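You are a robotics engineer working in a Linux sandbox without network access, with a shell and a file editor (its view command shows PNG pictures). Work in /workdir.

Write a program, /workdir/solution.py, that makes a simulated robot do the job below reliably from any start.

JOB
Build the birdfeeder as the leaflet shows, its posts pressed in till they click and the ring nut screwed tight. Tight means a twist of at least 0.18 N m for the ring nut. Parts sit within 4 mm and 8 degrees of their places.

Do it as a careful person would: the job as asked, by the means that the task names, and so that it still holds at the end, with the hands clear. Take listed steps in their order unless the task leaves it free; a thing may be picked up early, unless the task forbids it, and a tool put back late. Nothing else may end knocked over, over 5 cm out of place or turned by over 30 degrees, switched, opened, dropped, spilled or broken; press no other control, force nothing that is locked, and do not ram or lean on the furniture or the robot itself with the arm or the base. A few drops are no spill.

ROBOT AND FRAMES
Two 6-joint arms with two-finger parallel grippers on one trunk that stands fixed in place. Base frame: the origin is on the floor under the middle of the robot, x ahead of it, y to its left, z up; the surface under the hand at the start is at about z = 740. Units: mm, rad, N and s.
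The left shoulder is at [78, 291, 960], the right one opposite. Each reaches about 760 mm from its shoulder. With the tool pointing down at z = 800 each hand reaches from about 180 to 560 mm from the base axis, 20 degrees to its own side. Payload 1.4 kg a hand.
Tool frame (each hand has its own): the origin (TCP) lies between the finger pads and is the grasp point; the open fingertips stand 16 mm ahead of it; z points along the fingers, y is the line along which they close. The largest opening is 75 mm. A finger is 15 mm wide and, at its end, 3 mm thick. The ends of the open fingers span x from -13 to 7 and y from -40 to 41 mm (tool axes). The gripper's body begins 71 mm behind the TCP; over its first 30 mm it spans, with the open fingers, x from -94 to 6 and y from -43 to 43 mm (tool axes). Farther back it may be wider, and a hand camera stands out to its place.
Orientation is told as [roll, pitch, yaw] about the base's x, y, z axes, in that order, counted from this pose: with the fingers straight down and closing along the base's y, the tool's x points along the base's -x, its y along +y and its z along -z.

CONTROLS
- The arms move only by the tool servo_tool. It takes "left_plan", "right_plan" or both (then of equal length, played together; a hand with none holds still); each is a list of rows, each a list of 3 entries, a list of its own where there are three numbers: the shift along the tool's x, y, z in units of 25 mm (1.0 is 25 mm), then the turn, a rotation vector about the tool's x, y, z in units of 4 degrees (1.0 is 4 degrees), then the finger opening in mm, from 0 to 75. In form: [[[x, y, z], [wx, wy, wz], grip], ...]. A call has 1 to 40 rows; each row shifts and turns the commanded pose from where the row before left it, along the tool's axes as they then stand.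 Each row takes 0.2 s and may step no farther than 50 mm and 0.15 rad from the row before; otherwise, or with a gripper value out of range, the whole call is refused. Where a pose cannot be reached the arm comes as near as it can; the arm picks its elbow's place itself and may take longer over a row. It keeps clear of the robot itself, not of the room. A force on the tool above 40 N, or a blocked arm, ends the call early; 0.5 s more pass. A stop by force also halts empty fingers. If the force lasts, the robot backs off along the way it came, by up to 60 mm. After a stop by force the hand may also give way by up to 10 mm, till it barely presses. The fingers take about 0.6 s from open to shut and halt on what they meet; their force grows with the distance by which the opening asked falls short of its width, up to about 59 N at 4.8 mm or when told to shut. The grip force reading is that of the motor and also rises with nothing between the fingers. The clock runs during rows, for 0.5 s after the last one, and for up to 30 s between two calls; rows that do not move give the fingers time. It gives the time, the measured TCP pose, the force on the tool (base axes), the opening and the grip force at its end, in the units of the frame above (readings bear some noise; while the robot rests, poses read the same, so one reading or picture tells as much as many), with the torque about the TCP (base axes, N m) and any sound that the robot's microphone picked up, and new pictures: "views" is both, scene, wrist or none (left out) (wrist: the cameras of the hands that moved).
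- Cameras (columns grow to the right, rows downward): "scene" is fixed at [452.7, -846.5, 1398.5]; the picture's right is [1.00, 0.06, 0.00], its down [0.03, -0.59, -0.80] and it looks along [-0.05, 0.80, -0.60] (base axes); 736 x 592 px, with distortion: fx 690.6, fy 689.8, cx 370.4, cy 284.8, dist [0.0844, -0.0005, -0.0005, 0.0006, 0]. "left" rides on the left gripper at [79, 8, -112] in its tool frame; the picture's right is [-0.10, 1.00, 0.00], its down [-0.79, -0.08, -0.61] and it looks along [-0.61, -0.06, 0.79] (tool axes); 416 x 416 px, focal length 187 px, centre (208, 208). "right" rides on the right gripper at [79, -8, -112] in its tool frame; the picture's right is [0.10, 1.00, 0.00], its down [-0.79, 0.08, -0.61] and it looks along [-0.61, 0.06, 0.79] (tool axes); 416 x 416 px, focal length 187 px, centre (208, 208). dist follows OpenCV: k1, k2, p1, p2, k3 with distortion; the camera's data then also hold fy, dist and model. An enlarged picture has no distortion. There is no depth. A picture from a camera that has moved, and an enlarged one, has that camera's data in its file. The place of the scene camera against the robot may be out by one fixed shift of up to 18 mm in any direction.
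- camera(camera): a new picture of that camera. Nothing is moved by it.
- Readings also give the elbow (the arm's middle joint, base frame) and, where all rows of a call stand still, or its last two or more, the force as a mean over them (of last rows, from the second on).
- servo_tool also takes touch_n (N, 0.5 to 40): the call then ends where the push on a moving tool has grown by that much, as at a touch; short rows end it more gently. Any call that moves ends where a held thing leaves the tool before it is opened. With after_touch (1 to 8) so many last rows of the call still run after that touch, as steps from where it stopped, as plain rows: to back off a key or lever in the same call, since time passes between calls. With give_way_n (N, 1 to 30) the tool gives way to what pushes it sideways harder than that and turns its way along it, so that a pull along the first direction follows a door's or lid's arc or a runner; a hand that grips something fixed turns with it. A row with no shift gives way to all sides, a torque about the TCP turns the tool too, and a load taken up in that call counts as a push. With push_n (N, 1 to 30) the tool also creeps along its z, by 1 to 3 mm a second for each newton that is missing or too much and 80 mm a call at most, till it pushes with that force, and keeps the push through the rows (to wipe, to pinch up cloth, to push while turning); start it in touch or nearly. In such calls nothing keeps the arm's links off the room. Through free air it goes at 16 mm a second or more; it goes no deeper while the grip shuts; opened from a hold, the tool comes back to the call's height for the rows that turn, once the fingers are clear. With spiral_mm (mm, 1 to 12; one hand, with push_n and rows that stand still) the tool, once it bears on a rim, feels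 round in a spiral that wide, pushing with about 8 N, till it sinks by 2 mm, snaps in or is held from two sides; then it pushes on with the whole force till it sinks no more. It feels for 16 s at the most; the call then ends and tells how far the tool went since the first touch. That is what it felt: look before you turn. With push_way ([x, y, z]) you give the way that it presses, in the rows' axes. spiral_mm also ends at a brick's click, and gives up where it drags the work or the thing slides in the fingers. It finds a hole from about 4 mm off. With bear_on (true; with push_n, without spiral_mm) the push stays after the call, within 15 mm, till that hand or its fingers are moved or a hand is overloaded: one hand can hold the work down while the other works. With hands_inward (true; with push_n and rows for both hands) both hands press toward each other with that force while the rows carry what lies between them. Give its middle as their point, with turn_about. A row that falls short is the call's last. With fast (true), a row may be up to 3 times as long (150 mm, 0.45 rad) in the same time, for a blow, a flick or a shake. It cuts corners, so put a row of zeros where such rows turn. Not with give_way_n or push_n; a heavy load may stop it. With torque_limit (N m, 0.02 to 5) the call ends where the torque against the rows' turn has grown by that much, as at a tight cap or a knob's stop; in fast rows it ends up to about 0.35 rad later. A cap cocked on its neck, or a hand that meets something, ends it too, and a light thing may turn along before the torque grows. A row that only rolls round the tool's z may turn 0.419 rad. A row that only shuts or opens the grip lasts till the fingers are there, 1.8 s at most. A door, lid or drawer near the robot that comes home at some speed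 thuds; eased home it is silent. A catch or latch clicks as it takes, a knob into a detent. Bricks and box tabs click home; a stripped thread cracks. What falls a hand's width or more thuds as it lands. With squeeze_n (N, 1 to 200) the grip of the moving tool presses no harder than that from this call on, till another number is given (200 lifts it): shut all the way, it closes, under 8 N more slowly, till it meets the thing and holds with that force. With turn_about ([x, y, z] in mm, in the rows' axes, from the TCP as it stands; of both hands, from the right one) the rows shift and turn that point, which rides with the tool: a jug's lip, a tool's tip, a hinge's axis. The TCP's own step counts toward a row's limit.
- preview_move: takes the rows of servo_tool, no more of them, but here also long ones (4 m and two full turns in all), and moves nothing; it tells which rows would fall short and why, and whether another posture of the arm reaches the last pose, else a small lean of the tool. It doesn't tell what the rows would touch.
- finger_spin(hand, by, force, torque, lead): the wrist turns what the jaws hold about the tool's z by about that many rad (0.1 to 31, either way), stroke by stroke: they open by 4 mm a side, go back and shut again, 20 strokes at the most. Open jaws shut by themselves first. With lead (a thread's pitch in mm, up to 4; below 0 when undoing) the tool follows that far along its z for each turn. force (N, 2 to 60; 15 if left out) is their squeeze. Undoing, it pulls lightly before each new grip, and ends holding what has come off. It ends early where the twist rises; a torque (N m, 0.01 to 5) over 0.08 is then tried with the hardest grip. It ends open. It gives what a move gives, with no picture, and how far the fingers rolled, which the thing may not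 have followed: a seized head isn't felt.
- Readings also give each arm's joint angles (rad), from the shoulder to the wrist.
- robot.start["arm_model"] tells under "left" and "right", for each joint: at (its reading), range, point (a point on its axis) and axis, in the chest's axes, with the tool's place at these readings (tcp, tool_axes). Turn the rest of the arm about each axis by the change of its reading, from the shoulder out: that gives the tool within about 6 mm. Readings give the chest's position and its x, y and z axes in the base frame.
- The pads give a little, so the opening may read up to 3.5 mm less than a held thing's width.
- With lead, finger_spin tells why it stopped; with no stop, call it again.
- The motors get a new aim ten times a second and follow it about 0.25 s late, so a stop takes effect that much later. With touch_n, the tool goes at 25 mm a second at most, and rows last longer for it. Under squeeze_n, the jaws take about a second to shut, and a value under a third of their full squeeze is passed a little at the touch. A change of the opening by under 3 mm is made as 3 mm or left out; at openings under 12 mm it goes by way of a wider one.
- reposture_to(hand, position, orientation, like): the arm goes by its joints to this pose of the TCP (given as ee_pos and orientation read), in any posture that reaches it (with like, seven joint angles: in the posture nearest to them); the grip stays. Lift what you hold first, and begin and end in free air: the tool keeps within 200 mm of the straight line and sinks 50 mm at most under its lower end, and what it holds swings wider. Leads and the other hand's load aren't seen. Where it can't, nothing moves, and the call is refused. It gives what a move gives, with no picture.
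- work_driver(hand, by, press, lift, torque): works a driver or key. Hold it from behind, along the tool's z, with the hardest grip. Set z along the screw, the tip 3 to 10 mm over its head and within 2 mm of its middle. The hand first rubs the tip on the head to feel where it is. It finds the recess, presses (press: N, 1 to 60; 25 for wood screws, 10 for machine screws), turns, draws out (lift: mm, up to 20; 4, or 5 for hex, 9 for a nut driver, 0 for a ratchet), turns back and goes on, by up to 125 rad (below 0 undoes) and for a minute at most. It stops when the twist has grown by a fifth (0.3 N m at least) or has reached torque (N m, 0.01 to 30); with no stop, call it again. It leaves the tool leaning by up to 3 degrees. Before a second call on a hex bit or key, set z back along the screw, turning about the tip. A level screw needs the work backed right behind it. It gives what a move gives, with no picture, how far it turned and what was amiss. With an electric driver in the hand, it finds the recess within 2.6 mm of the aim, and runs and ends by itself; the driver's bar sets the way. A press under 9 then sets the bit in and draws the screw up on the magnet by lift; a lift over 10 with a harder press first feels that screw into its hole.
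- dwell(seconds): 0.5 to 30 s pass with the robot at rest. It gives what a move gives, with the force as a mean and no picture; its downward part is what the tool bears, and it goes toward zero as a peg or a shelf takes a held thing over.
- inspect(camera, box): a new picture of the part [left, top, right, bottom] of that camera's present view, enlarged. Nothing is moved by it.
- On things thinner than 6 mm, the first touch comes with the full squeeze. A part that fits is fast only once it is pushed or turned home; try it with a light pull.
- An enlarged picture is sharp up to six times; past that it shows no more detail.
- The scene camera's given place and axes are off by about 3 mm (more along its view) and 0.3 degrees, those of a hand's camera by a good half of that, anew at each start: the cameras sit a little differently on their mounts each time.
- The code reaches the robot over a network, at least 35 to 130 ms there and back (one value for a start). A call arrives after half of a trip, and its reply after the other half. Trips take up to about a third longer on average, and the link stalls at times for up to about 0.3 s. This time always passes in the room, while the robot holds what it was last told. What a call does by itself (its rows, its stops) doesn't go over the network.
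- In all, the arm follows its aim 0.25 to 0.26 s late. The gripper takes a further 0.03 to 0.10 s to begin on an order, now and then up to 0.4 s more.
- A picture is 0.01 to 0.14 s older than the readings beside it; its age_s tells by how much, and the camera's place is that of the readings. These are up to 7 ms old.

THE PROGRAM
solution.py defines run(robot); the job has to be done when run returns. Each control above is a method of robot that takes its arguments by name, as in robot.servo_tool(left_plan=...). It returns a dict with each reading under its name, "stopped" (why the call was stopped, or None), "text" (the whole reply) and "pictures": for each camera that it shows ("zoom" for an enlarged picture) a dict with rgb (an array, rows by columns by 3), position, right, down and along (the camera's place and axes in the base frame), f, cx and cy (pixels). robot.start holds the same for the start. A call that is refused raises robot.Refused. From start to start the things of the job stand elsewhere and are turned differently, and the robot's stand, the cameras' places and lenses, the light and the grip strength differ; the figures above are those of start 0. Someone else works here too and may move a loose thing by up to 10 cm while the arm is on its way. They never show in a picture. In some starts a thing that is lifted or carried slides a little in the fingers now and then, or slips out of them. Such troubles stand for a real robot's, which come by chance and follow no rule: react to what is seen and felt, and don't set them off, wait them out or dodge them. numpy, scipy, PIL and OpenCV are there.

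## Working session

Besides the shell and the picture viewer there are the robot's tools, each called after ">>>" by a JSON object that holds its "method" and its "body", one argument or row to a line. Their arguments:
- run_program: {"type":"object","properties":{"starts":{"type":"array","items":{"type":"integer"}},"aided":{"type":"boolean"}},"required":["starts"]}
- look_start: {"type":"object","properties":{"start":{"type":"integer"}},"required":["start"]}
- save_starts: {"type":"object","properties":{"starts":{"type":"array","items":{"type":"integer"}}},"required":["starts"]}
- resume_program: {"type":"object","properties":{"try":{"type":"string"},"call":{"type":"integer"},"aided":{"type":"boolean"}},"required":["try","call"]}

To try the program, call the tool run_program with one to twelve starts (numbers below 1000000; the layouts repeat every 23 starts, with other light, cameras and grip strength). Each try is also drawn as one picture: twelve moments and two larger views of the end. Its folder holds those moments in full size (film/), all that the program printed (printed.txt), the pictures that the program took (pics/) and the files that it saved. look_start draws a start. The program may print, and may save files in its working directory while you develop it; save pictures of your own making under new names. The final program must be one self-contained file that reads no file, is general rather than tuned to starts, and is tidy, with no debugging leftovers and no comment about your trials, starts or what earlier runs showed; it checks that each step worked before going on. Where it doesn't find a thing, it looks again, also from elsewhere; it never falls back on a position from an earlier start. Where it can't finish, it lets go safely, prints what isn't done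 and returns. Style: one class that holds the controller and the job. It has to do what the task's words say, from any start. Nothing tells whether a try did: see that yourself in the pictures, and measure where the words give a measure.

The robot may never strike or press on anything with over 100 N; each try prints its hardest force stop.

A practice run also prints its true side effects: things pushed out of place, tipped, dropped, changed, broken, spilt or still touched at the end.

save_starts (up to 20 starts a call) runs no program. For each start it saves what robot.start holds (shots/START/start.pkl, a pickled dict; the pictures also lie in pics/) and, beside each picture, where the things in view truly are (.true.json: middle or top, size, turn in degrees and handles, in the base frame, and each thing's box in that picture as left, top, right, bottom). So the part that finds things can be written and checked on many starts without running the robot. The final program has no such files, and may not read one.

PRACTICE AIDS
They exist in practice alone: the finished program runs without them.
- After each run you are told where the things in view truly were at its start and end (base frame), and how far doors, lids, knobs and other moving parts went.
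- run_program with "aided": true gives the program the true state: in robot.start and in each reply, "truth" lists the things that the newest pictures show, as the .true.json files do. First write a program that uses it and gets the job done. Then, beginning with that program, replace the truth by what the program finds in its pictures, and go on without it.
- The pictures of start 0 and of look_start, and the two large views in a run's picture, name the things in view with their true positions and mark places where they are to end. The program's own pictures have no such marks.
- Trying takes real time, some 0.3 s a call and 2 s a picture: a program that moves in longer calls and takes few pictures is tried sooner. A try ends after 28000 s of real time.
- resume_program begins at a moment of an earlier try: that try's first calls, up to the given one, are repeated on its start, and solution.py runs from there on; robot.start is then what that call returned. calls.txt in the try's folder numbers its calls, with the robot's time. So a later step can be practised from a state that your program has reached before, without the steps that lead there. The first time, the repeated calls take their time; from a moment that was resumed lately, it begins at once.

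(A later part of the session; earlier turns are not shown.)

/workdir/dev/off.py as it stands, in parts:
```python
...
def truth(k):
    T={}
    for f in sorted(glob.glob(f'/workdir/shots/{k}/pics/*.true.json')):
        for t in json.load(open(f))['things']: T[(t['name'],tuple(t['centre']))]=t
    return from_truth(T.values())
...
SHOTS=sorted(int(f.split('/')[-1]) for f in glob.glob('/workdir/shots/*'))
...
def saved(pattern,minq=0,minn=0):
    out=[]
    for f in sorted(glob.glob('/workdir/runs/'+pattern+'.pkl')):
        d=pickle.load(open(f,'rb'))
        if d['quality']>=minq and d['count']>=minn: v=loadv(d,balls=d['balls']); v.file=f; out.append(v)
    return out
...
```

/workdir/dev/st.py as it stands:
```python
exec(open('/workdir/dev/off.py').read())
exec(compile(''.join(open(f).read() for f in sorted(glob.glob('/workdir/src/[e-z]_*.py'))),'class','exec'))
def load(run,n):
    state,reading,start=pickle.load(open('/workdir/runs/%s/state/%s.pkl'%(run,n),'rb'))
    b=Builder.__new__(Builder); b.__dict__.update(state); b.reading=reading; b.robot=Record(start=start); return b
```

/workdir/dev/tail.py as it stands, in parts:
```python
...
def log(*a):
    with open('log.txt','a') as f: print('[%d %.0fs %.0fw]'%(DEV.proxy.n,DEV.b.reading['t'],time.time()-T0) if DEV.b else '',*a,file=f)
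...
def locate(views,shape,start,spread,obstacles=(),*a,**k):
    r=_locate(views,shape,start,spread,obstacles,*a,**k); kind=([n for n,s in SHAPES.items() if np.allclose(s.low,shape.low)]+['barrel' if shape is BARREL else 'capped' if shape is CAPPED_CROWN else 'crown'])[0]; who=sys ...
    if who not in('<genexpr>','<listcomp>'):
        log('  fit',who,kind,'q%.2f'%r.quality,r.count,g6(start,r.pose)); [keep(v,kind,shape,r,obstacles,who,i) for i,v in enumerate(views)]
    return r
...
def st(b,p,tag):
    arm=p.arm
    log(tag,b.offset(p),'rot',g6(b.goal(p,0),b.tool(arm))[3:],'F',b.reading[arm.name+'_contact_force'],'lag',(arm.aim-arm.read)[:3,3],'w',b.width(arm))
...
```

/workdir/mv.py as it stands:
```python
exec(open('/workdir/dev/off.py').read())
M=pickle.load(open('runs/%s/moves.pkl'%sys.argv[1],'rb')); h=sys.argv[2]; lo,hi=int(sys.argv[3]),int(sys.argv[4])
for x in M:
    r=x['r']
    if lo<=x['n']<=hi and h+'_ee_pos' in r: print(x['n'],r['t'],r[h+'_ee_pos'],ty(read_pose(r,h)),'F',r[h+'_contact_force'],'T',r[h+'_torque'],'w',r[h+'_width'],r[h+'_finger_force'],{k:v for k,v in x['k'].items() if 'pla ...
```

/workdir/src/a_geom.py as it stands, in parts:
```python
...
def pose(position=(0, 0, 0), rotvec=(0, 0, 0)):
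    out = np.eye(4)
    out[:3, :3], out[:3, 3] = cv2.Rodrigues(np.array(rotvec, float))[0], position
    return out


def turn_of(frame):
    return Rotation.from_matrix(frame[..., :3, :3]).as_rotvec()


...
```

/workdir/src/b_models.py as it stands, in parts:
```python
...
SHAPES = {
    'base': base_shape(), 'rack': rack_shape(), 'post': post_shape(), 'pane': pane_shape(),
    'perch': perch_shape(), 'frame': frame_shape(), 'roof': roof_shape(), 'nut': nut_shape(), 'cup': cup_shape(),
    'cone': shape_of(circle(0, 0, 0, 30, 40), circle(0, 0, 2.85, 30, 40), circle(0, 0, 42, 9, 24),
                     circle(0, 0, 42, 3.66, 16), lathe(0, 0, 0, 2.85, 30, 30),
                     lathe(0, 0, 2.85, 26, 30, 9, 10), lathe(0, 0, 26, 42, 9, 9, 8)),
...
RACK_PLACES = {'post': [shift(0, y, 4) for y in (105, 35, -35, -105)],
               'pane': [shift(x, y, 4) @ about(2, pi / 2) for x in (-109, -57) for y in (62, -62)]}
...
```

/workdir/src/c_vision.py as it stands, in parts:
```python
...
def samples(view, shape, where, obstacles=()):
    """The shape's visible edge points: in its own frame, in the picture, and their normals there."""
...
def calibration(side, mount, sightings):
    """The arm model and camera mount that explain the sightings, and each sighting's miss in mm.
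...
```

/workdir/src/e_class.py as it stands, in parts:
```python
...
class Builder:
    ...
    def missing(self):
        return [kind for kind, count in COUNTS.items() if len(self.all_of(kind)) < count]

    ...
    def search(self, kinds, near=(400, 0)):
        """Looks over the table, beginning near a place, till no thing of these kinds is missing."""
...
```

```bash
cd /workdir && python3 -c "
import cv2,numpy as np,glob
fs=['375_zoom','404_zoom','405_right','407_right','410_right','412_right']
ims=[cv2.resize(cv2.imread('runs/047_start7/pics/%s.png'%f),(520,520)) for f in fs]
cv2.imwrite('pics/a.png',np.vstack([np.hstack(ims[:3]),np.hstack(ims[3:])]))"; python3 mv.py 047_start7 left 366 374 | cut -c1-170;  python3 mv.py 047_start7 right 374 384 | cut -c1-170
```

```text
366 536.9 [448.9, -212.4, 861.3] -86/54 F [4.6, -3.7, -1.5] T [-0.03, -0.09, 0.01] w 0.0 45.4 {}  
367 537.9 [462.2, -210.7, 896.4] -85/55 F [-6.6, 6.0, -1.3] T [-0.07, -0.09, -0.07] w 0.0 45.1 {}  
370 539.2 [462.5, -210.7, 896.5] -85/55 F [-0.3, 1.2, 0.0] T [-0.03, -0.02, -0.01] w 12.1 0.0 {'squeeze_n': 200}  
371 541.3 [472.1, -204.7, 928.5] -83/54 F [-1.2, 1.7, 1.0] T [-0.05, -0.05, 0.03] w 12.1 0.1 {'touch_n': 20}  
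372 543.2 [472.2, -204.6, 928.8] -83/54 F [0.3, 1.0, 0.8] T [0.0, -0.02, 0.0] w 12.1 0.2 {}  
373 549.2 [254.6, 439.3, 1032.3] 25/14 F [2.0, 1.9, 1.9] T [0.0, 0.0, -0.02] w 12.1 0.1 {}  
374 552.6 [254.5, 439.3, 1032.2] 25/14 F [2.2, 1.5, 1.3] T [-0.04, -0.06, -0.01] w 12.1 0.1 {}  
374 552.6 [459.6, -324.1, 892.7] -89/43 F [-2.0, -0.3, 0.9] T [0.06, 0.03, 0.01] w 15.2 0.0 {}  
376 554.0 [455.6, -327.5, 860.3] -90/43 F [0.8, 1.3, 1.6] T [0.06, 0.06, -0.01] w 15.2 0.1 {}  
377 554.8 [458.6, -327.9, 852.1] -90/43 F [0.3, 0.0, 1.2] T [0.03, 0.06, 0.01] w 15.2 0.0 {}  
378 555.6 [457.0, -328.0, 842.0] -90/44 F [-5.2, -1.1, 1.2] T [0.03, 0.1, 0.02] w 15.2 0.0 {}  
379 556.7 [457.0, -329.2, 841.5] -90/44 F [2.2, 1.0, 1.1] T [0.14, 0.03, 0.07] w 2.0 59.0 {'squeeze_n': 200}  
380 557.7 [457.0, -329.3, 841.5] -90/44 F [3.2, 1.6, 0.7] T [0.1, 0.05, 0.01] w 2.0 58.9 {}  
381 559.1 [457.4, -329.0, 857.4] -90/44 F [1.4, 0.5, -0.6] T [0.05, -0.04, -0.02] w 2.0 59.2 {}  
382 560.1 [455.0, -329.4, 886.3] -90/44 F [-1.4, -0.3, -1.5] T [-0.04, -0.02, 0.0] w 2.0 58.4 {}  
383 567.9 [391.7, 8.1, 1009.6] 87/47 F [0.7, -0.3, 1.3] T [0.0, 0.02, 0.02] w 2.0 59.0 {}  [ WARN:0@0.008] global loadsave.cpp:275 findDecoder imread_('runs/047_start7/pics/375_zoom.png'): can't open/read file: check file path/integrity
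Traceback (most recent call last):
  File "<string>", line 4, in <module>
    ims=[cv2.resize(cv2.imread('runs/047_start7/pics/%s.png'%f),(520,520)) for f in fs]
         ~~~~~~~~~~^^^^^^^^^^^^^^^^^^^^^^^^^^^^^^^^^^^^^^^^^^^^^^^^^^^^^^^
cv2.error: OpenCV(4.12.0) /io/opencv/modules/imgproc/src/resize.cpp:4208: error: (-215:Assertion failed) !ssize.empty() in function 'resize'
```

View /workdir/pics/a.png

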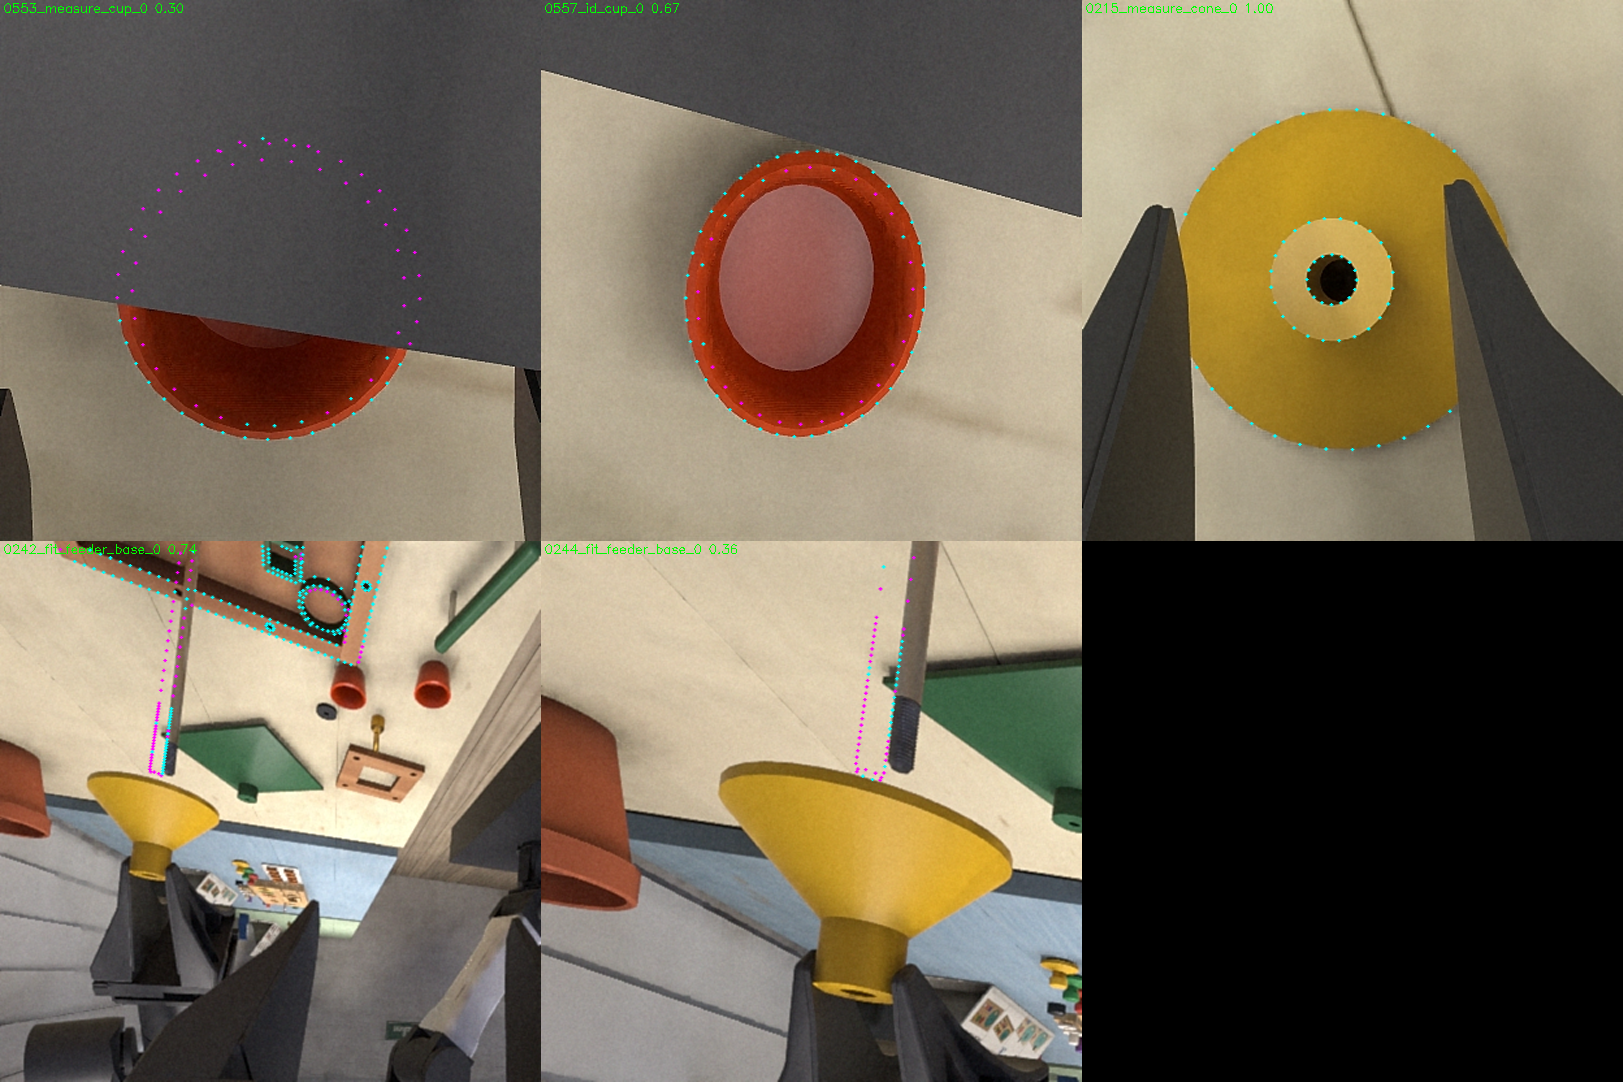

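```bash
cd /workdir && ls runs/047_start7/pics | grep -v json | grep "^3[7-9]\|^4[01]" | tr '\n' ' '; python3 -c "
import cv2,numpy as np,glob
fs=sorted(f for f in glob.glob('runs/047_start7/pics/*.png') if 398<=int(f.split('/')[-1].split('_')[0])<=420)
fs=[f for f in fs if 'right' in f][:4]
ims=[cv2.resize(cv2.imread(f),(600,600)) for f in ['runs/047_start7/v/0375_measure_rack_0.jpg','runs/047_start7/v/0404_measure_rack_0.jpg']+fs]
cv2.imwrite('pics/a.png',np.vstack([np.hstack(ims[:3]),np.hstack(ims[3:])]))"
```

```text
371_zoom.png 372_zoom.png 381_zoom.png 382_zoom.png 387_zoom.png 395_left.png 396_right.png 401_zoom.png 410_left.png 411_right.png 417_zoom.png Traceback (most recent call last):
  File "<string>", line 6, in <module>
    cv2.imwrite('pics/a.png',np.vstack([np.hstack(ims[:3]),np.hstack(ims[3:])]))
                                                           ~~~~~~~~~^^^^^^^^^
    return _nx.concatenate(arrs, 1, dtype=dtype, casting=casting)
           ~~~~~~~~~~~~~~~^^^^^^^^^^^^^^^^^^^^^^^^^^^^^^^^^^^^^^^
ValueError: need at least one array to concatenate
```

View /workdir/pics/a.png

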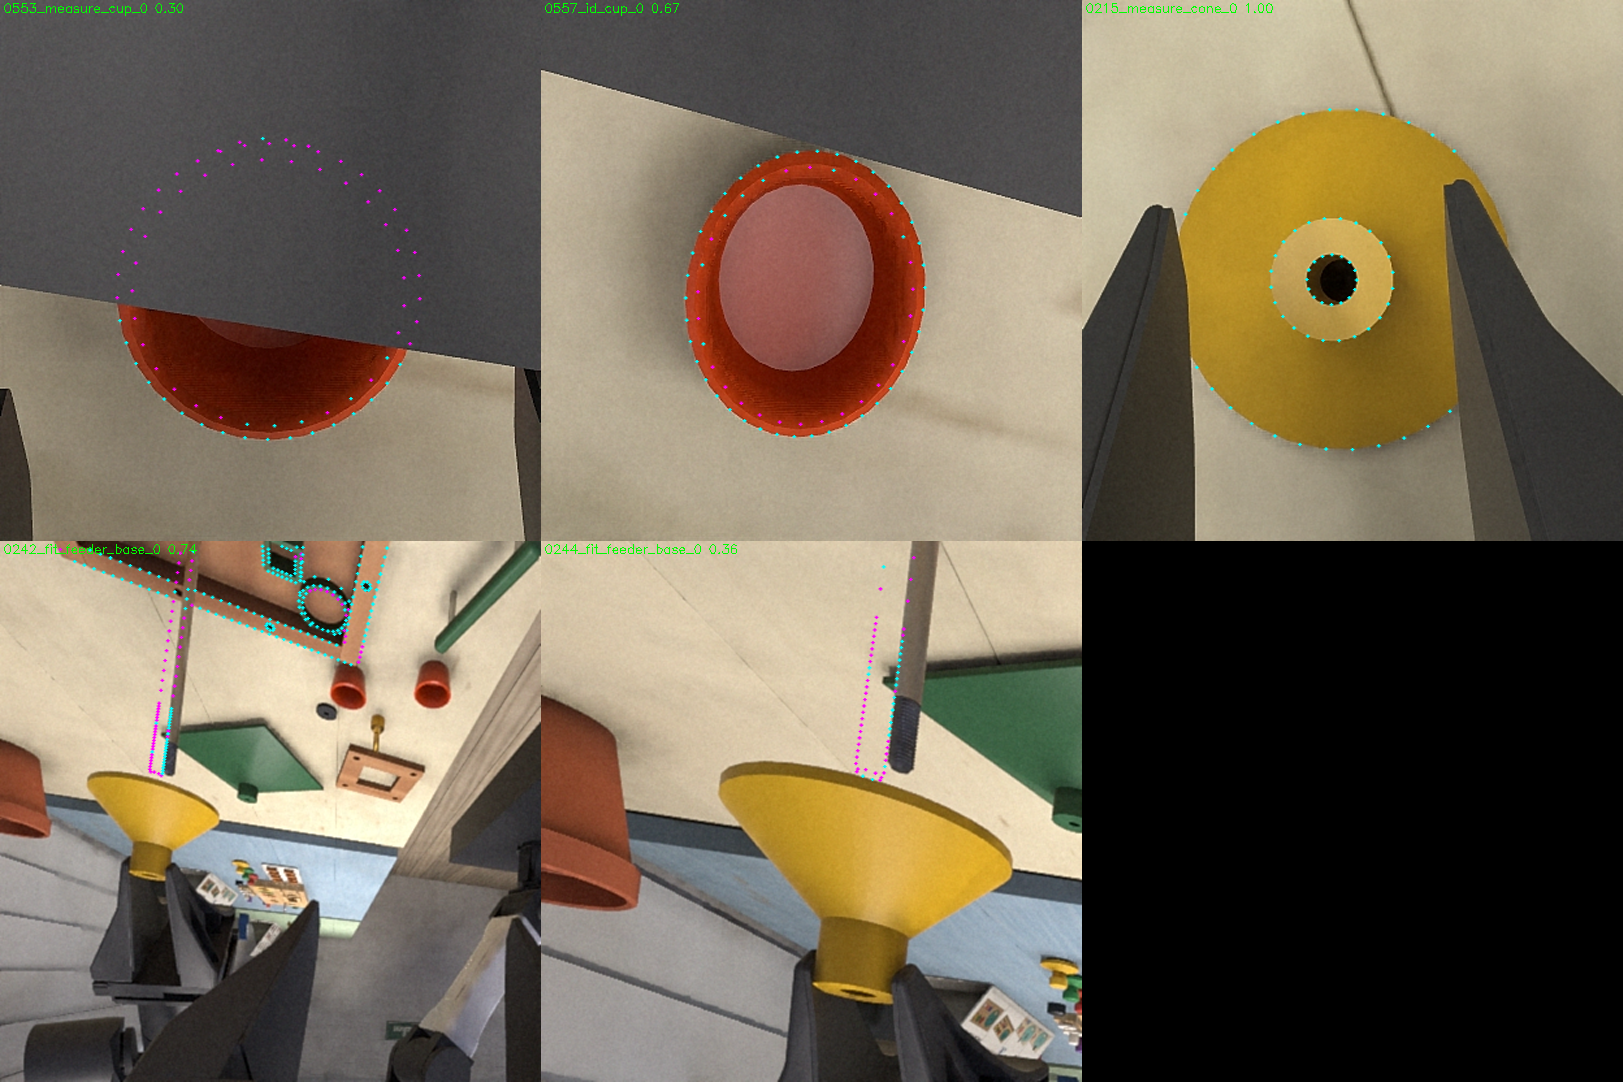

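```bash
cd /workdir && ls runs/047_start7/pics | grep -v json | grep "^4[1-6]" | tr '\n' ' '; cat > mm.py <<'EOF'
import cv2,numpy as np,glob,sys
fs=[f for p in sys.argv[1:] for f in sorted(glob.glob('runs/'+p))][:12]; s=560 if len(fs)<5 else 440 if len(fs)<7 else 360; c=2 if len(fs)in(2,4) else 3 if len(fs)<7 else 4
ims=[cv2.resize(cv2.imread(f),(s,s),interpolation=cv2.INTER_CUBIC) for f in fs]
for im,f in zip(ims,fs): cv2.putText(im,f.split('/')[-1][:-4],(3,12),0,0.42,(0,255,0))
c=min(c,len(ims)); ims+=[ims[0]*0]*(-len(ims)%c); cv2.imwrite('pics/a.png',np.vstack([np.hstack(ims[i:i+c]) for i in range(0,len(ims),c)])); print(len(fs),'ok')
EOF
grep -n "^37[0-9]\|^40[3-6]" runs/047_start7/calls.txt | tail -8
```

```text
410_left.png 411_right.png 417_zoom.png 427_zoom.png 429_zoom.png 430_zoom.png 431_zoom.png 433_zoom.png 434_zoom.png 436_zoom.png 437_zoom.png 443_zoom.png 444_zoom.png 447_zoom.png 448_right.png 451_right.png 454_right.png 456_right.png 458_right.png 460_right.png 462_right.png 465_right.png 467_right.png 469_right.png 376:376 554.0 s servo_tool
377:377 554.8 s servo_tool
378:378 555.6 s servo_tool
379:379 556.7 s servo_tool
403:403 596.9 s servo_tool
404:404 597.0 s inspect
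405:405 597.4 s camera
406:406 601.5 s servo_tool
```

```bash
cd /workdir && python3 mm.py '047_start7/v/0375*jpg' '047_start7/v/0404*jpg' '047_start7/pics/448_right.png' '047_start7/pics/45[146]_right.png'
```

```text
6 ok
```

View /workdir/pics/a.png

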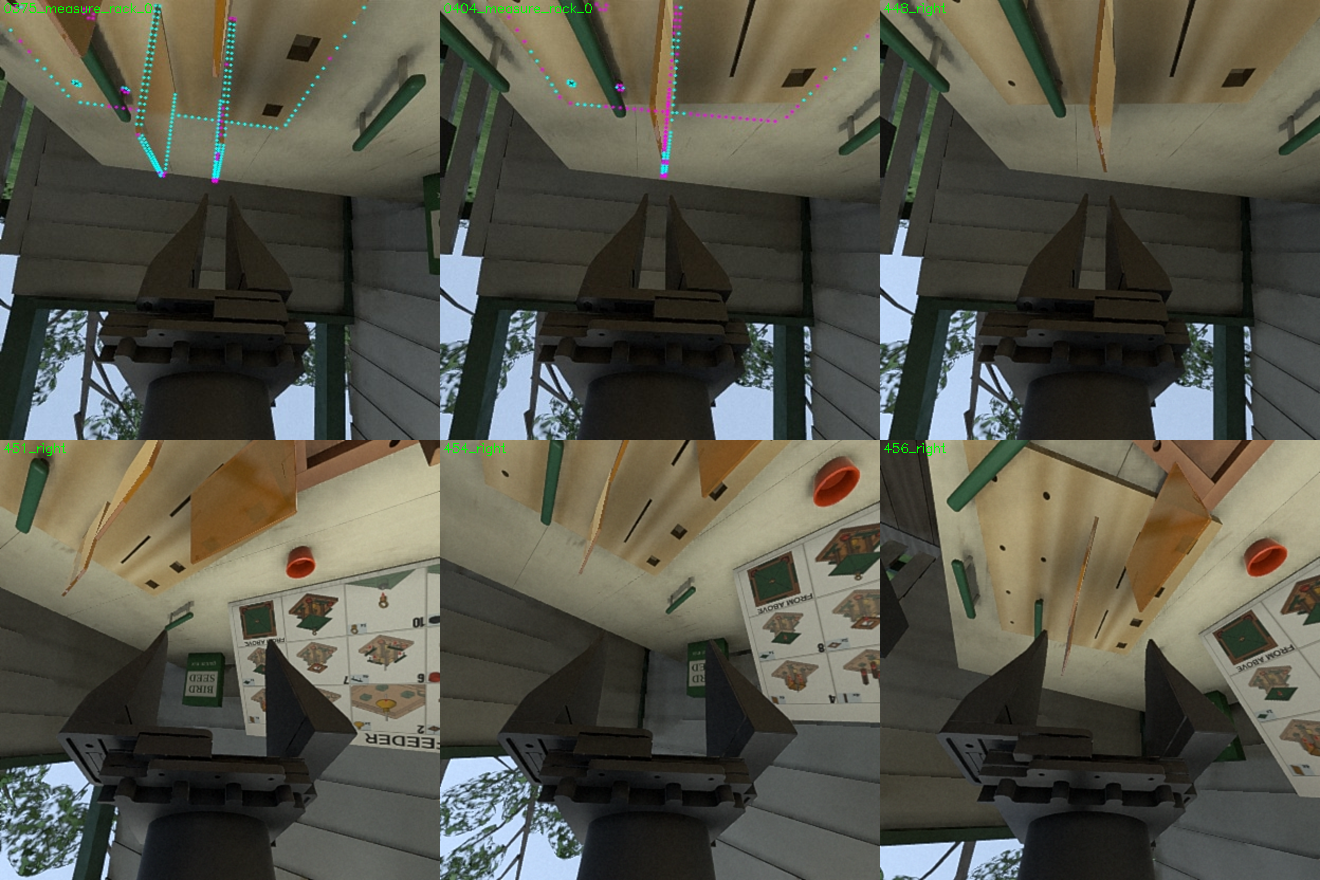

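```bash
cd /workdir && grep -h "identify perch" runs/047_start7/log.txt | cut -c1-130 | head -12; grep -c "scan" runs/047_start*/log.txt; grep -h "CHECKPOINT survey" runs/047_start*/log.txt; echo clicks; grep -h -A1 "'snap'" runs/047_start*/log.txt | grep -o "F \[[^]]*\]" | awk '{printf "%s ", $4}'; echo; grep -h "  placed " runs/047_start*/log.txt | awk '{print $5,$6,$7,$8}' | sort | awk '{k=$1" "$2; a[k]=a[k]" "$3"/"$4} END{for(k in a) print k,a[k]}' | sed 's/q0//g' | sort
```

```text
[97 199s 180w]   identify perch no s0.35/0.38 q0.42 30 [699.7 114.3 742.7 -66.4 -65.   70.5]
[101 204s 187w]   identify perch no s0.51/0.59 q0.43 49 [703.3 114.9 742.1 -65.3 -65.7  70.6]
[106 210s 194w]   identify perch no s0.44/0.55 q0.43 50 [699.8 107.3 741.  -64.9 -67.   70.4]
[112 219s 206w]   identify perch no s0.49/0.57 q0.40 47 [700.  113.2 741.6 -65.9 -65.6  70.5]
[115 223s 210w]   identify perch no s0.51/0.58 q0.39 45 [704.6 108.4 741.1 -65.8 -65.8  70.5]
[119 232s 217w]   identify perch OK s0.69/0.72 q0.91 96 [ 276.3 -170.1  739.4    0.1   -0.    55.5]
[123 241s 225w]   identify perch no s0.44/0.55 q0.41 48 [698.9 111.3 739.3 -64.9 -66.5  70.3]
[127 249s 234w]   identify perch no s0.63/0.52 q0.36 36 [ 670.3 -162.   740.3    0.1   -0.3   16.7]
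[128 249s 235w]   identify perch no s0.39/0.44 q0.60 31 [ 625.4 -373.4  735.7   -0.5   -0.3  107.4]
[131 252s 240w]   identify perch OK s0.63/0.67 q0.89 59 [ 614.1 -354.6  738.7    0.6    0.2  107.8]
[132 252s 241w]   identify perch no s0.46/0.43 q0.35 43 [ 716.3 -173.3  744.6   84.9   -3.1   -2.6]
[133 252s 242w]   identify perch no s0.37/0.34 q0.24 29 [700.8 -54.  742.    0.7  -0.2  85.1]
runs/047_start3/log.txt:34
runs/047_start4/log.txt:37
runs/047_start5/log.txt:23
runs/047_start6/log.txt:29
runs/047_start7/log.txt:335
runs/047_start8/log.txt:46
[152 298s 283w] CHECKPOINT survey
[127 232s 238w] CHECKPOINT survey
[113 214s 202w] CHECKPOINT survey
[137 236s 236w] CHECKPOINT survey
[156 276s 276w] CHECKPOINT survey
[212 355s 363w] CHECKPOINT survey
clicks
14.9] 14.5] 15.3] 9.8] 16.6] 11.3] 13.9] 8.7] 7.1] -1.8] 15.0] 17.4] 15.4] 15.3] 9.8] 16.1] 12.5] 12.6] 
cone own  .00/0 .00/0 .00/0 .98/56 q1.00/49
cone side  .00/0 .00/0 .92/67 .93/79 q1.00/59
cup own  .63/51 .67/54 .74/52
cup side  .65/43 .68/53
frame own  .96/176
frame side  .96/257
nut own  .82/92
nut side  .73/60
pane own  .00/0 .00/0 .75/24 .88/21 .91/29 .94/30 .96/23 .97/31 .97/31 q1.00/26 q1.00/6
pane side  .88/42 .91/48 .93/50 .97/31 .97/36 .97/39 .98/42 .98/44 .98/53 q1.00/33 q1.00/50
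perch own  .93/65 .94/74 .95/72 q1.00/76
perch side  .86/72 .92/81 .93/80 .93/80
post own  .73/120 .75/124 .78/90 .81/133 .81/134 .82/136 .85/112 .86/142 .86/68 .87/143 .87/143 .87/143 .87/143 .88/146 .89/147 .91/137 .95/110
post side  .73/102 .74/104 .75/103 .79/127 .82/109 .83/86 .85/120 .85/128 .86/137 .86/140 .88/128 .91/141 .92/136 .93/137 .94/147 .96/156
roof own  .87/117
roof side  .95/216
washer own  .85/40
washer side  .98/51
```

```bash
cd /workdir && python3 - <<'EOF'
import re,glob
for f in sorted(glob.glob('runs/047_start*/log.txt')):
    L=open(f).read().split('\n'); out=[]; n=0; kind=''
    for i,l in enumerate(L):
        m=re.search(r'install (\w+)$',l)
        if m: kind=m.group(1)
        if l.endswith('] enter '): n=0; fails=0
        if 'measure_load' in l and l.endswith('measure_load '): n+=1
        if 'glide<enter' in l: fails+=1
        if l.endswith('] lower '): out.append('%s%d/%d'%(kind[:2],n,fails))
    print(f[5:15],' '.join(out))
    q=[]
    for i,l in enumerate(L):
        if l.rstrip().endswith('] watch'):
            m=re.search(r'fit_feeder \w+ q(\S+) (\d+) \[(.*)\]',L[i+1])
            if m: v=[float(x) for x in m.group(3).split()]; q.append('%s/%s/%.0f/%.1f'%(m.group(1)[1:],m.group(2),(v[0]**2+v[1]**2+v[2]**2)**.5,(v[3]**2+v[4]**2+v[5]**2)**.5))
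    print('   watch',' '.join(q))
EOF
```

```text
047_start3 co3/1 po4/1 po4/2 po7/3 po8/3 pa3/1 pa1/1
   watch .94/545/3/0.6 .82/569/3/0.6 .90/672/4/0.6 .84/740/4/0.7 .86/711/3/0.9 .86/595/6/0.8 .88/838/4/1.0
047_start4 co1/1 po13/3 po11/6 po8/1 po1/1 pa2/1 pa2/1 pa1/1 pa3/1 cu1/1
   watch .93/246/6/1.1 .98/330/3/0.7 .89/677/4/0.5 .91/774/3/0.5 .86/809/4/0.7 .87/691/4/0.9 .85/824/2/0.3 .88/745/3/0.8 .87/833/3/0.7 .88/508/5/0.5
047_start5 co1/1 po1/1 po9/3
   watch .91/469/8/0.8 .83/566/3/0.6 .94/531/6/0.7
047_start6 co1/1 po1/1 po1/1 po5/2 po3/1 pa1/1 pa1/1 pa1/1 pa1/1 cu1/1 cu1/1 pe17/1 pe2/1 pe2/1 pe4/1 fr4/1 ro2/1 wa1/1 nu3/1
   watch .96/416/3/0.5 .96/698/5/0.4 .90/644/7/0.8 .84/707/7/0.5 .90/899/7/0.5 .88/1004/4/0.5 .84/707/8/0.8 .84/502/6/0.4 .86/738/7/0.6 .83/646/7/0.9 .87/727/6/0.7 .93/510/6/0.9 .82/422/7/0.6 .87/650/6/0.3 .83/509/8/0.5 .84/613/7/0.5 .92/318/4/0.6 .87/165/8/0.7 .86/189/7/1.0
047_start7 co1/1 po3/1 po1/1 po4/3 po2/1 pa1/1
   watch .94/234/7/0.9 .97/455/4/0.9 .92/567/3/1.0 .90/785/3/1.1 .80/768/4/0.9 .86/543/7/1.3
047_start8 
   watch .74/210/14/2.3 .72/192/12/2.1 .75/192/12/2.0 .73/185/12/2.0 .75/196/12/2.1
```

```bash
cd /workdir && cat > sc.py <<'EOF'
# sc.py RUN... : survey result against truth, and the calibration's residuals
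exec(open('/workdir/dev/st.py').read())
import re
for run in sys.argv[1:]:
    k=int(run.split('start')[1]); m=re.search(r'\[(\d+) [^\]]*\] CHECKPOINT survey',open('runs/%s/log.txt'%run).read())
    if not m: print(run,'no survey'); continue
    b=load(run,m.group(1)); T=truth(k) if k in SHOTS else []; o=[]
    for t in b.things:
        if t.holder is None:
            d=min([norm((w-t.pose)[:2,3]) for kk,w in T if kk==t.kind] or [-1]); o.append('%s%.0f'%(t.kind[:2],d))
    print(run,' '.join(o),'missing',b.missing())
    for a in b.arms:
        model,mount,miss=calibration(a.side,a.first_mount,a.sightings); print('   ',a.name,len(a.sightings),'miss %.1f'%miss.max(),np.degrees(model.offsets).round(1),np.degrees(model.sag).round(2),(model.root[:3,3]-(60,300*a.side,960)).round(0),(a.first_mount-a.told_mount)[:3,3].round(1))
EOF
python3 sc.py 047_start{3,4,5,6,7,8}; grep "identify perch OK" runs/047_start7/log.txt | cut -c1-130
```

```text
047_start3 ba7 ra4 ro5 fr5 co2 wa3 cu8 nu-1 cu3 pe2 pe8 pe8 pe9 missing []
    left 10 miss 1.5 [ 0.   0.1 -0.3  2.7  1.   2.1] [0.03 0.07 0.15] [ 7. -5. -5.] [ 1.9 -1.5 -1. ]
    right 10 miss 2.6 [ 0.1  0.3  0.2 -0.3  1.4 -3. ] [ 0.02 -0.05  0.3 ] [-3.  3. -3.] [-0.5 -0.9 -1.1]
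047_start4 ba1 ra4 fr2 ro5 co2 wa2 nu-1 cu1 pe1 cu4 pe7 pe4 pe1 missing []
    left 10 miss 1.2 [-0.   0.   0.4 -1.6 -0.8 -0.4] [ 0.05 -0.04  0.32] [-4.  1. -3.] [ 0.2 -0.4 -2.5]
    right 10 miss 1.5 [-0.  -0.   0.7 -0.7 -1.  -1.1] [ 0.04 -0.05  0.22] [ 1. -1. -3.] [ 0.8 -0.6 -0.6]
047_start5 ba2 ra3 fr1 ro10 co5 cu3 nu-1 pe2 wa4 cu2 pe7 pe7 pe1 missing []
    left 10 miss 1.7 [ 0.   0.3 -0.3  0.9  0.2  0.5] [0.04 0.03 0.3 ] [ 2. -1. -3.] [-1.2  1.9  0.4]
    right 10 miss 1.2 [-0.1  0.5  0.4 -0.1 -1.4 -1.3] [ 0.02  0.03 -0.09] [ 2. -1. -1.] [ 1.1 -0.3 -1.1]
047_start6 ba5 ra3 fr4 ro4 co4 cu6 wa3 cu7 nu-1 pe10 pe3 pe8 pe6 missing []
    left 10 miss 1.2 [ 0.1  0.2 -0.4  1.5  1.  -3.5] [0.03 0.03 0.29] [ 2. -4. -5.] [-3.1 -1.6 -0.3]
    right 10 miss 1.9 [-0.1  0.6  0.2 -0.9 -1.1  3.8] [0.01 0.01 0.19] [ 1. -3. -3.] [ 1.9  0.3 -2. ]
047_start7 ba1 ra5 fr2 ro5 co2 cu1 wa2 nu-1 cu2 pe5 pe5 pe5 pe218 missing []
    left 10 miss 1.3 [ 0.1  0.3  0.  -0.1  0.7 -3.2] [0.03 0.01 0.29] [-1. -2. -1.] [ 3.5  0.2 -4.3]
    right 10 miss 2.5 [ 0.1  0.6 -0.3  1.   1.  -1.3] [0.   0.04 0.42] [ 1.  4. -3.] [1.1 0.9 0.8]
047_start8 ba14 ra12 ro16 fr9 co8 cu9 wa9 nu-1 cu14 pe15 pe13 pe17 pe13 missing []
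    left 10 miss 1.7 [-0.  -0.3 -0.8  7.4  0.1  1.8] [ 0.04 -0.02 -0.03] [ 16.  -6. -14.] [ 0.2  1.2 -1.2]
    right 10 miss 1.9 [-0.1  0.4  0.1  4.2 -1.4 -3. ] [ 0.02 -0.06  0.19] [11.  5. -6.] [ 0.2  0.8 -0.1]
[119 232s 217w]   identify perch OK s0.69/0.72 q0.91 96 [ 276.3 -170.1  739.4    0.1   -0.    55.5]
[131 252s 240w]   identify perch OK s0.63/0.67 q0.89 59 [ 614.1 -354.6  738.7    0.6    0.2  107.8]
[136 257s 247w]   identify perch OK s0.83/0.85 q1.00 72 [ 237.7 -325.   741.4   -0.6   -0.    98.2]
[156 276s 276w]   identify perch OK s0.30/0.38 q0.80 35 [ 729.5 -166.1  744.8  -84.   -16.5   16.4]
```

```bash
cd /workdir && cat > idst.py <<'EOF'
exec(open('/workdir/dev/off.py').read())
import re,collections
R=collections.defaultdict(list)
for f in sorted(glob.glob('runs/%s_start*/log.txt'%sys.argv[1])):
    k=int(f.split('start')[1].split('/')[0]); T=truth(k) if k in SHOTS else []
    for l in open(f):
        m=re.search(r'\[(\d+) .*identify (\w+) (OK|no) s(\S+)/(\S+) q(\S+) (\d+) \[(.*)\]',l)
        if m:
            p=np.array(m.group(8).split(),float); kind=m.group(2); d=min([norm(w[:2,3]-p[:2]) for kk,w in T if kk==kind] or [-1])
            R[kind,'true' if 0<=d<35 else 'unk' if d<0 else 'false',m.group(3)].append((float(m.group(5)),float(m.group(6)),int(m.group(7))))
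for k in sorted(R):
    a=R[k]; a=sorted(a,key=lambda x:x[0]*x[1],reverse=k[1]=='false' or k[1]=='unk' and k[2]=='no')[:5]; print(*k,len(R[k]),' '.join('%.2f/%.2f/%d'%x for x in a))
EOF
python3 idst.py '0[24]*'; python3 mm.py '047_start7/v/0156*jpg' '047_start7/v/00[0-4]*rack*jpg' '047_start7/v/0136*jpg'
```

```text
base false no 8 0.67/0.49/295 0.75/0.36/255 0.58/0.32/198 0.53/0.31/195 0.61/0.21/150
base true OK 11 0.64/0.93/681 0.67/0.92/678 0.74/0.90/681 0.73/0.94/655 0.77/0.94/669
base true no 5 0.70/0.28/210 0.73/0.27/194 0.68/0.29/235 0.76/0.40/310 0.75/0.54/430
cone false OK 1 0.97/0.98/108
cone true OK 9 0.40/1.00/33 0.56/0.78/97 0.66/0.94/93 0.88/1.00/118 0.92/0.99/123
cup true OK 24 0.38/0.82/36 0.69/0.76/77 0.76/0.70/49 0.90/0.71/72 0.88/0.74/75
cup true no 1 0.32/0.43/22
frame true OK 9 0.69/1.00/203 0.84/0.98/261 0.85/1.00/251 0.86/0.99/276 0.87/0.98/256
nut unk OK 9 0.72/0.46/44 0.91/0.47/57 0.72/0.64/64 0.71/0.77/76 0.70/0.80/78
nut unk no 2 0.78/0.38/17 0.63/0.13/14
perch false OK 1 0.38/0.80/35
perch false no 50 0.43/0.70/37 0.43/0.67/33 0.68/0.42/33 0.37/0.77/36 0.55/0.51/41
perch true OK 35 0.32/0.88/42 0.44/0.79/83 0.49/0.98/46 0.66/0.83/62 0.62/0.94/66
perch true no 3 0.31/0.62/21 0.44/0.60/31 0.76/0.62/72
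rack false OK 1 0.67/0.74/737
rack false no 38 0.64/0.37/385 0.50/0.40/417 0.35/0.49/233 0.35/0.47/224 0.44/0.29/295
rack true OK 10 0.37/0.70/563 0.34/0.84/651 0.37/0.81/831 0.38/0.87/784 0.48/0.77/511
rack true no 14 0.32/0.17/162 0.32/0.19/181 0.31/0.20/190 0.46/0.15/140 0.43/0.18/143
roof true OK 9 0.91/0.67/162 0.94/0.67/164 0.90/0.74/181 0.89/0.83/205 0.86/0.91/219
roof true no 1 0.89/0.64/152
washer false no 3 0.60/0.17/15 0.40/0.05/3 0.15/0.08/4
washer true OK 9 0.87/0.96/67 0.88/0.96/82 0.90/0.94/80 0.91/0.96/81 0.92/0.96/82
5 ok
```

View /workdir/pics/a.png

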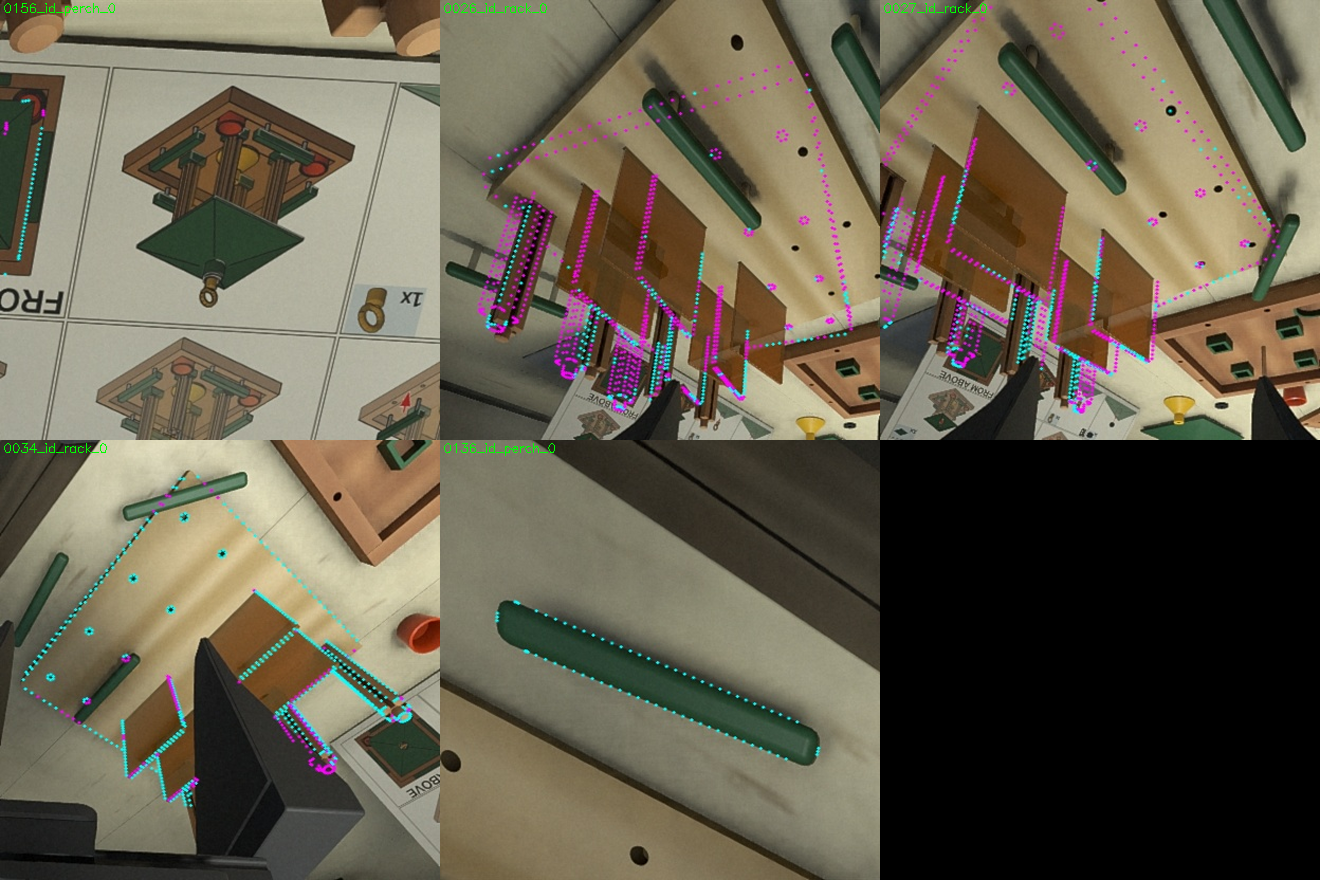

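```bash
cd /workdir && grep -l "identify rack OK s[0-9.]*/0.67 q0.74" runs/*/log.txt; sed -n '/^def saved/,/^def /p' dev/off.py | head -12; cat > /tmp/t1.py <<'EOF'
exec(open('/workdir/dev/off.py').read())
import collections
R=collections.defaultdict(list)
for v in saved('047_start*/v/*measure_rack_0.*'):
    if v.quality<0.6: continue
    rack=[w for k,w in v.things if k=='rack'][0]; d=v.pose@inv(rack); parts=[(k,d@w) for k,w in v.things if k in RACK_PLACES and norm((inv(rack)@w)[:3,3]-min((p[:3,3] for p in RACK_PLACES[k]),key=lambda p:norm(p-(inv(rack)@w)[:3,3])))<2]
    for k in RACK_PLACES:
        for p in RACK_PLACES[k]:
            w=v.pose@p; there=any(norm((w-x)[:3,3])<3 for _,x in parts)
            obs=[(SHAPES['rack'],v.pose)]+[(SHAPES[kk],x) for kk,x in parts if norm((w-x)[:3,3])>3]
            r=locate([v],SHAPES[k],w,(0.5,0.5,0.5,2,2,1),obs,np.zeros(3),1)
            if r.count/max(r.quality,.01)>50 or r.count==0 and len(samples(v,SHAPES[k],w,obs)[0])>50: R[k,there].append((r.quality,np.degrees(norm(turn_of(r.pose@inv(w))))))
for k in R: print(k,len(R[k]),' '.join('%.2f/%.0f'%x for x in sorted(R[k],reverse=not k[1])[:12]))
EOF
python3 /tmp/t1.py
```

```text
runs/047_start8/log.txt
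def saved(pattern,minq=0,minn=0):
    out=[]
    for f in sorted(glob.glob('/workdir/runs/'+pattern+'.pkl')):
        d=pickle.load(open(f,'rb'))
        if d['quality']>=minq and d['count']>=minn: v=loadv(d,balls=d['balls']); v.file=f; out.append(v)
    return out
def crop(v,sh,T,size=380,obstacles=()):
```

```bash
cd /workdir && sed -i "s/measure_rack_0\.\*/measure_rack_0/" /tmp/t1.py && python3 /tmp/t1.py; grep -n "identify rack OK" -A12 runs/047_start8/log.txt | cut -c1-150 | head -30
```

```text
('post', True) 36 0.64/0 0.67/1 0.68/0 0.68/0 0.70/1 0.70/0 0.72/1 0.75/1 0.75/0 0.80/0 0.80/0 0.81/0
('pane', True) 52 0.68/2 0.75/0 0.77/1 0.77/1 0.78/0 0.80/1 0.82/0 0.83/0 0.84/0 0.84/0 0.84/0 0.85/0
('post', False) 68 0.37/1 0.32/0 0.31/1 0.30/1 0.26/1 0.24/1 0.23/0 0.23/1 0.21/1 0.20/1 0.19/3 0.19/2
('pane', False) 10 1.00/3 0.95/3 0.31/3 0.30/4 0.29/2 0.25/1 0.11/1 0.08/1 0.04/0 0.04/0
31:[60 104s 99w]   identify rack OK s0.63/0.67 q0.74 737 [ 580.5 -298.1  746.2   -2.9   -1.7   -4.9]
32-[60 104s 99w] calibrate right base 7
33-[74 127s 120w] calibrate right rack 3
34-[76 131s 124w] refind rack right
35-[76 131s 124w] scan right ['rack']
36-[77 131s 125w] search ['rack'] 
37-[78 134s 127w] scan right ['rack']
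38:[80 134s 128w]   identify rack OK s0.80/0.81 q0.82 659 [ 564.8 -250.7  741.3   -0.2    0.    -2.1]
39-[86 149s 139w] calibrate left base 7
40-[89 158s 146w] refind base left
41-[89 158s 146w] scan left ['base']
42-[90 158s 147w] search ['base'] 
43-[91 160s 148w] scan left ['base']
44-[93 160s 150w]   identify base no s0.63/0.61 q0.21 150 [480.5   8.9 744.1   0.   -2.2 -26.2]
45-[94 163s 152w] scan left ['base']
46-[96 163s 154w]   identify base no s0.65/0.68 q0.29 235 [472.2   5.  740.3  -0.1  -4.8 -94.2]
47-[98 171s 160w] scan right ['base']
48-[100 171s 161w]   identify base no s0.74/0.76 q0.40 310 [441.7  43.6 729.6  -1.4  -5.6 176.1]
49-[101 175s 163w] scan right ['base']
50-[103 175s 165w]   identify base no s0.71/0.75 q0.54 430 [440.6  36.9 738.3   1.4   0.6 -96.2]
```

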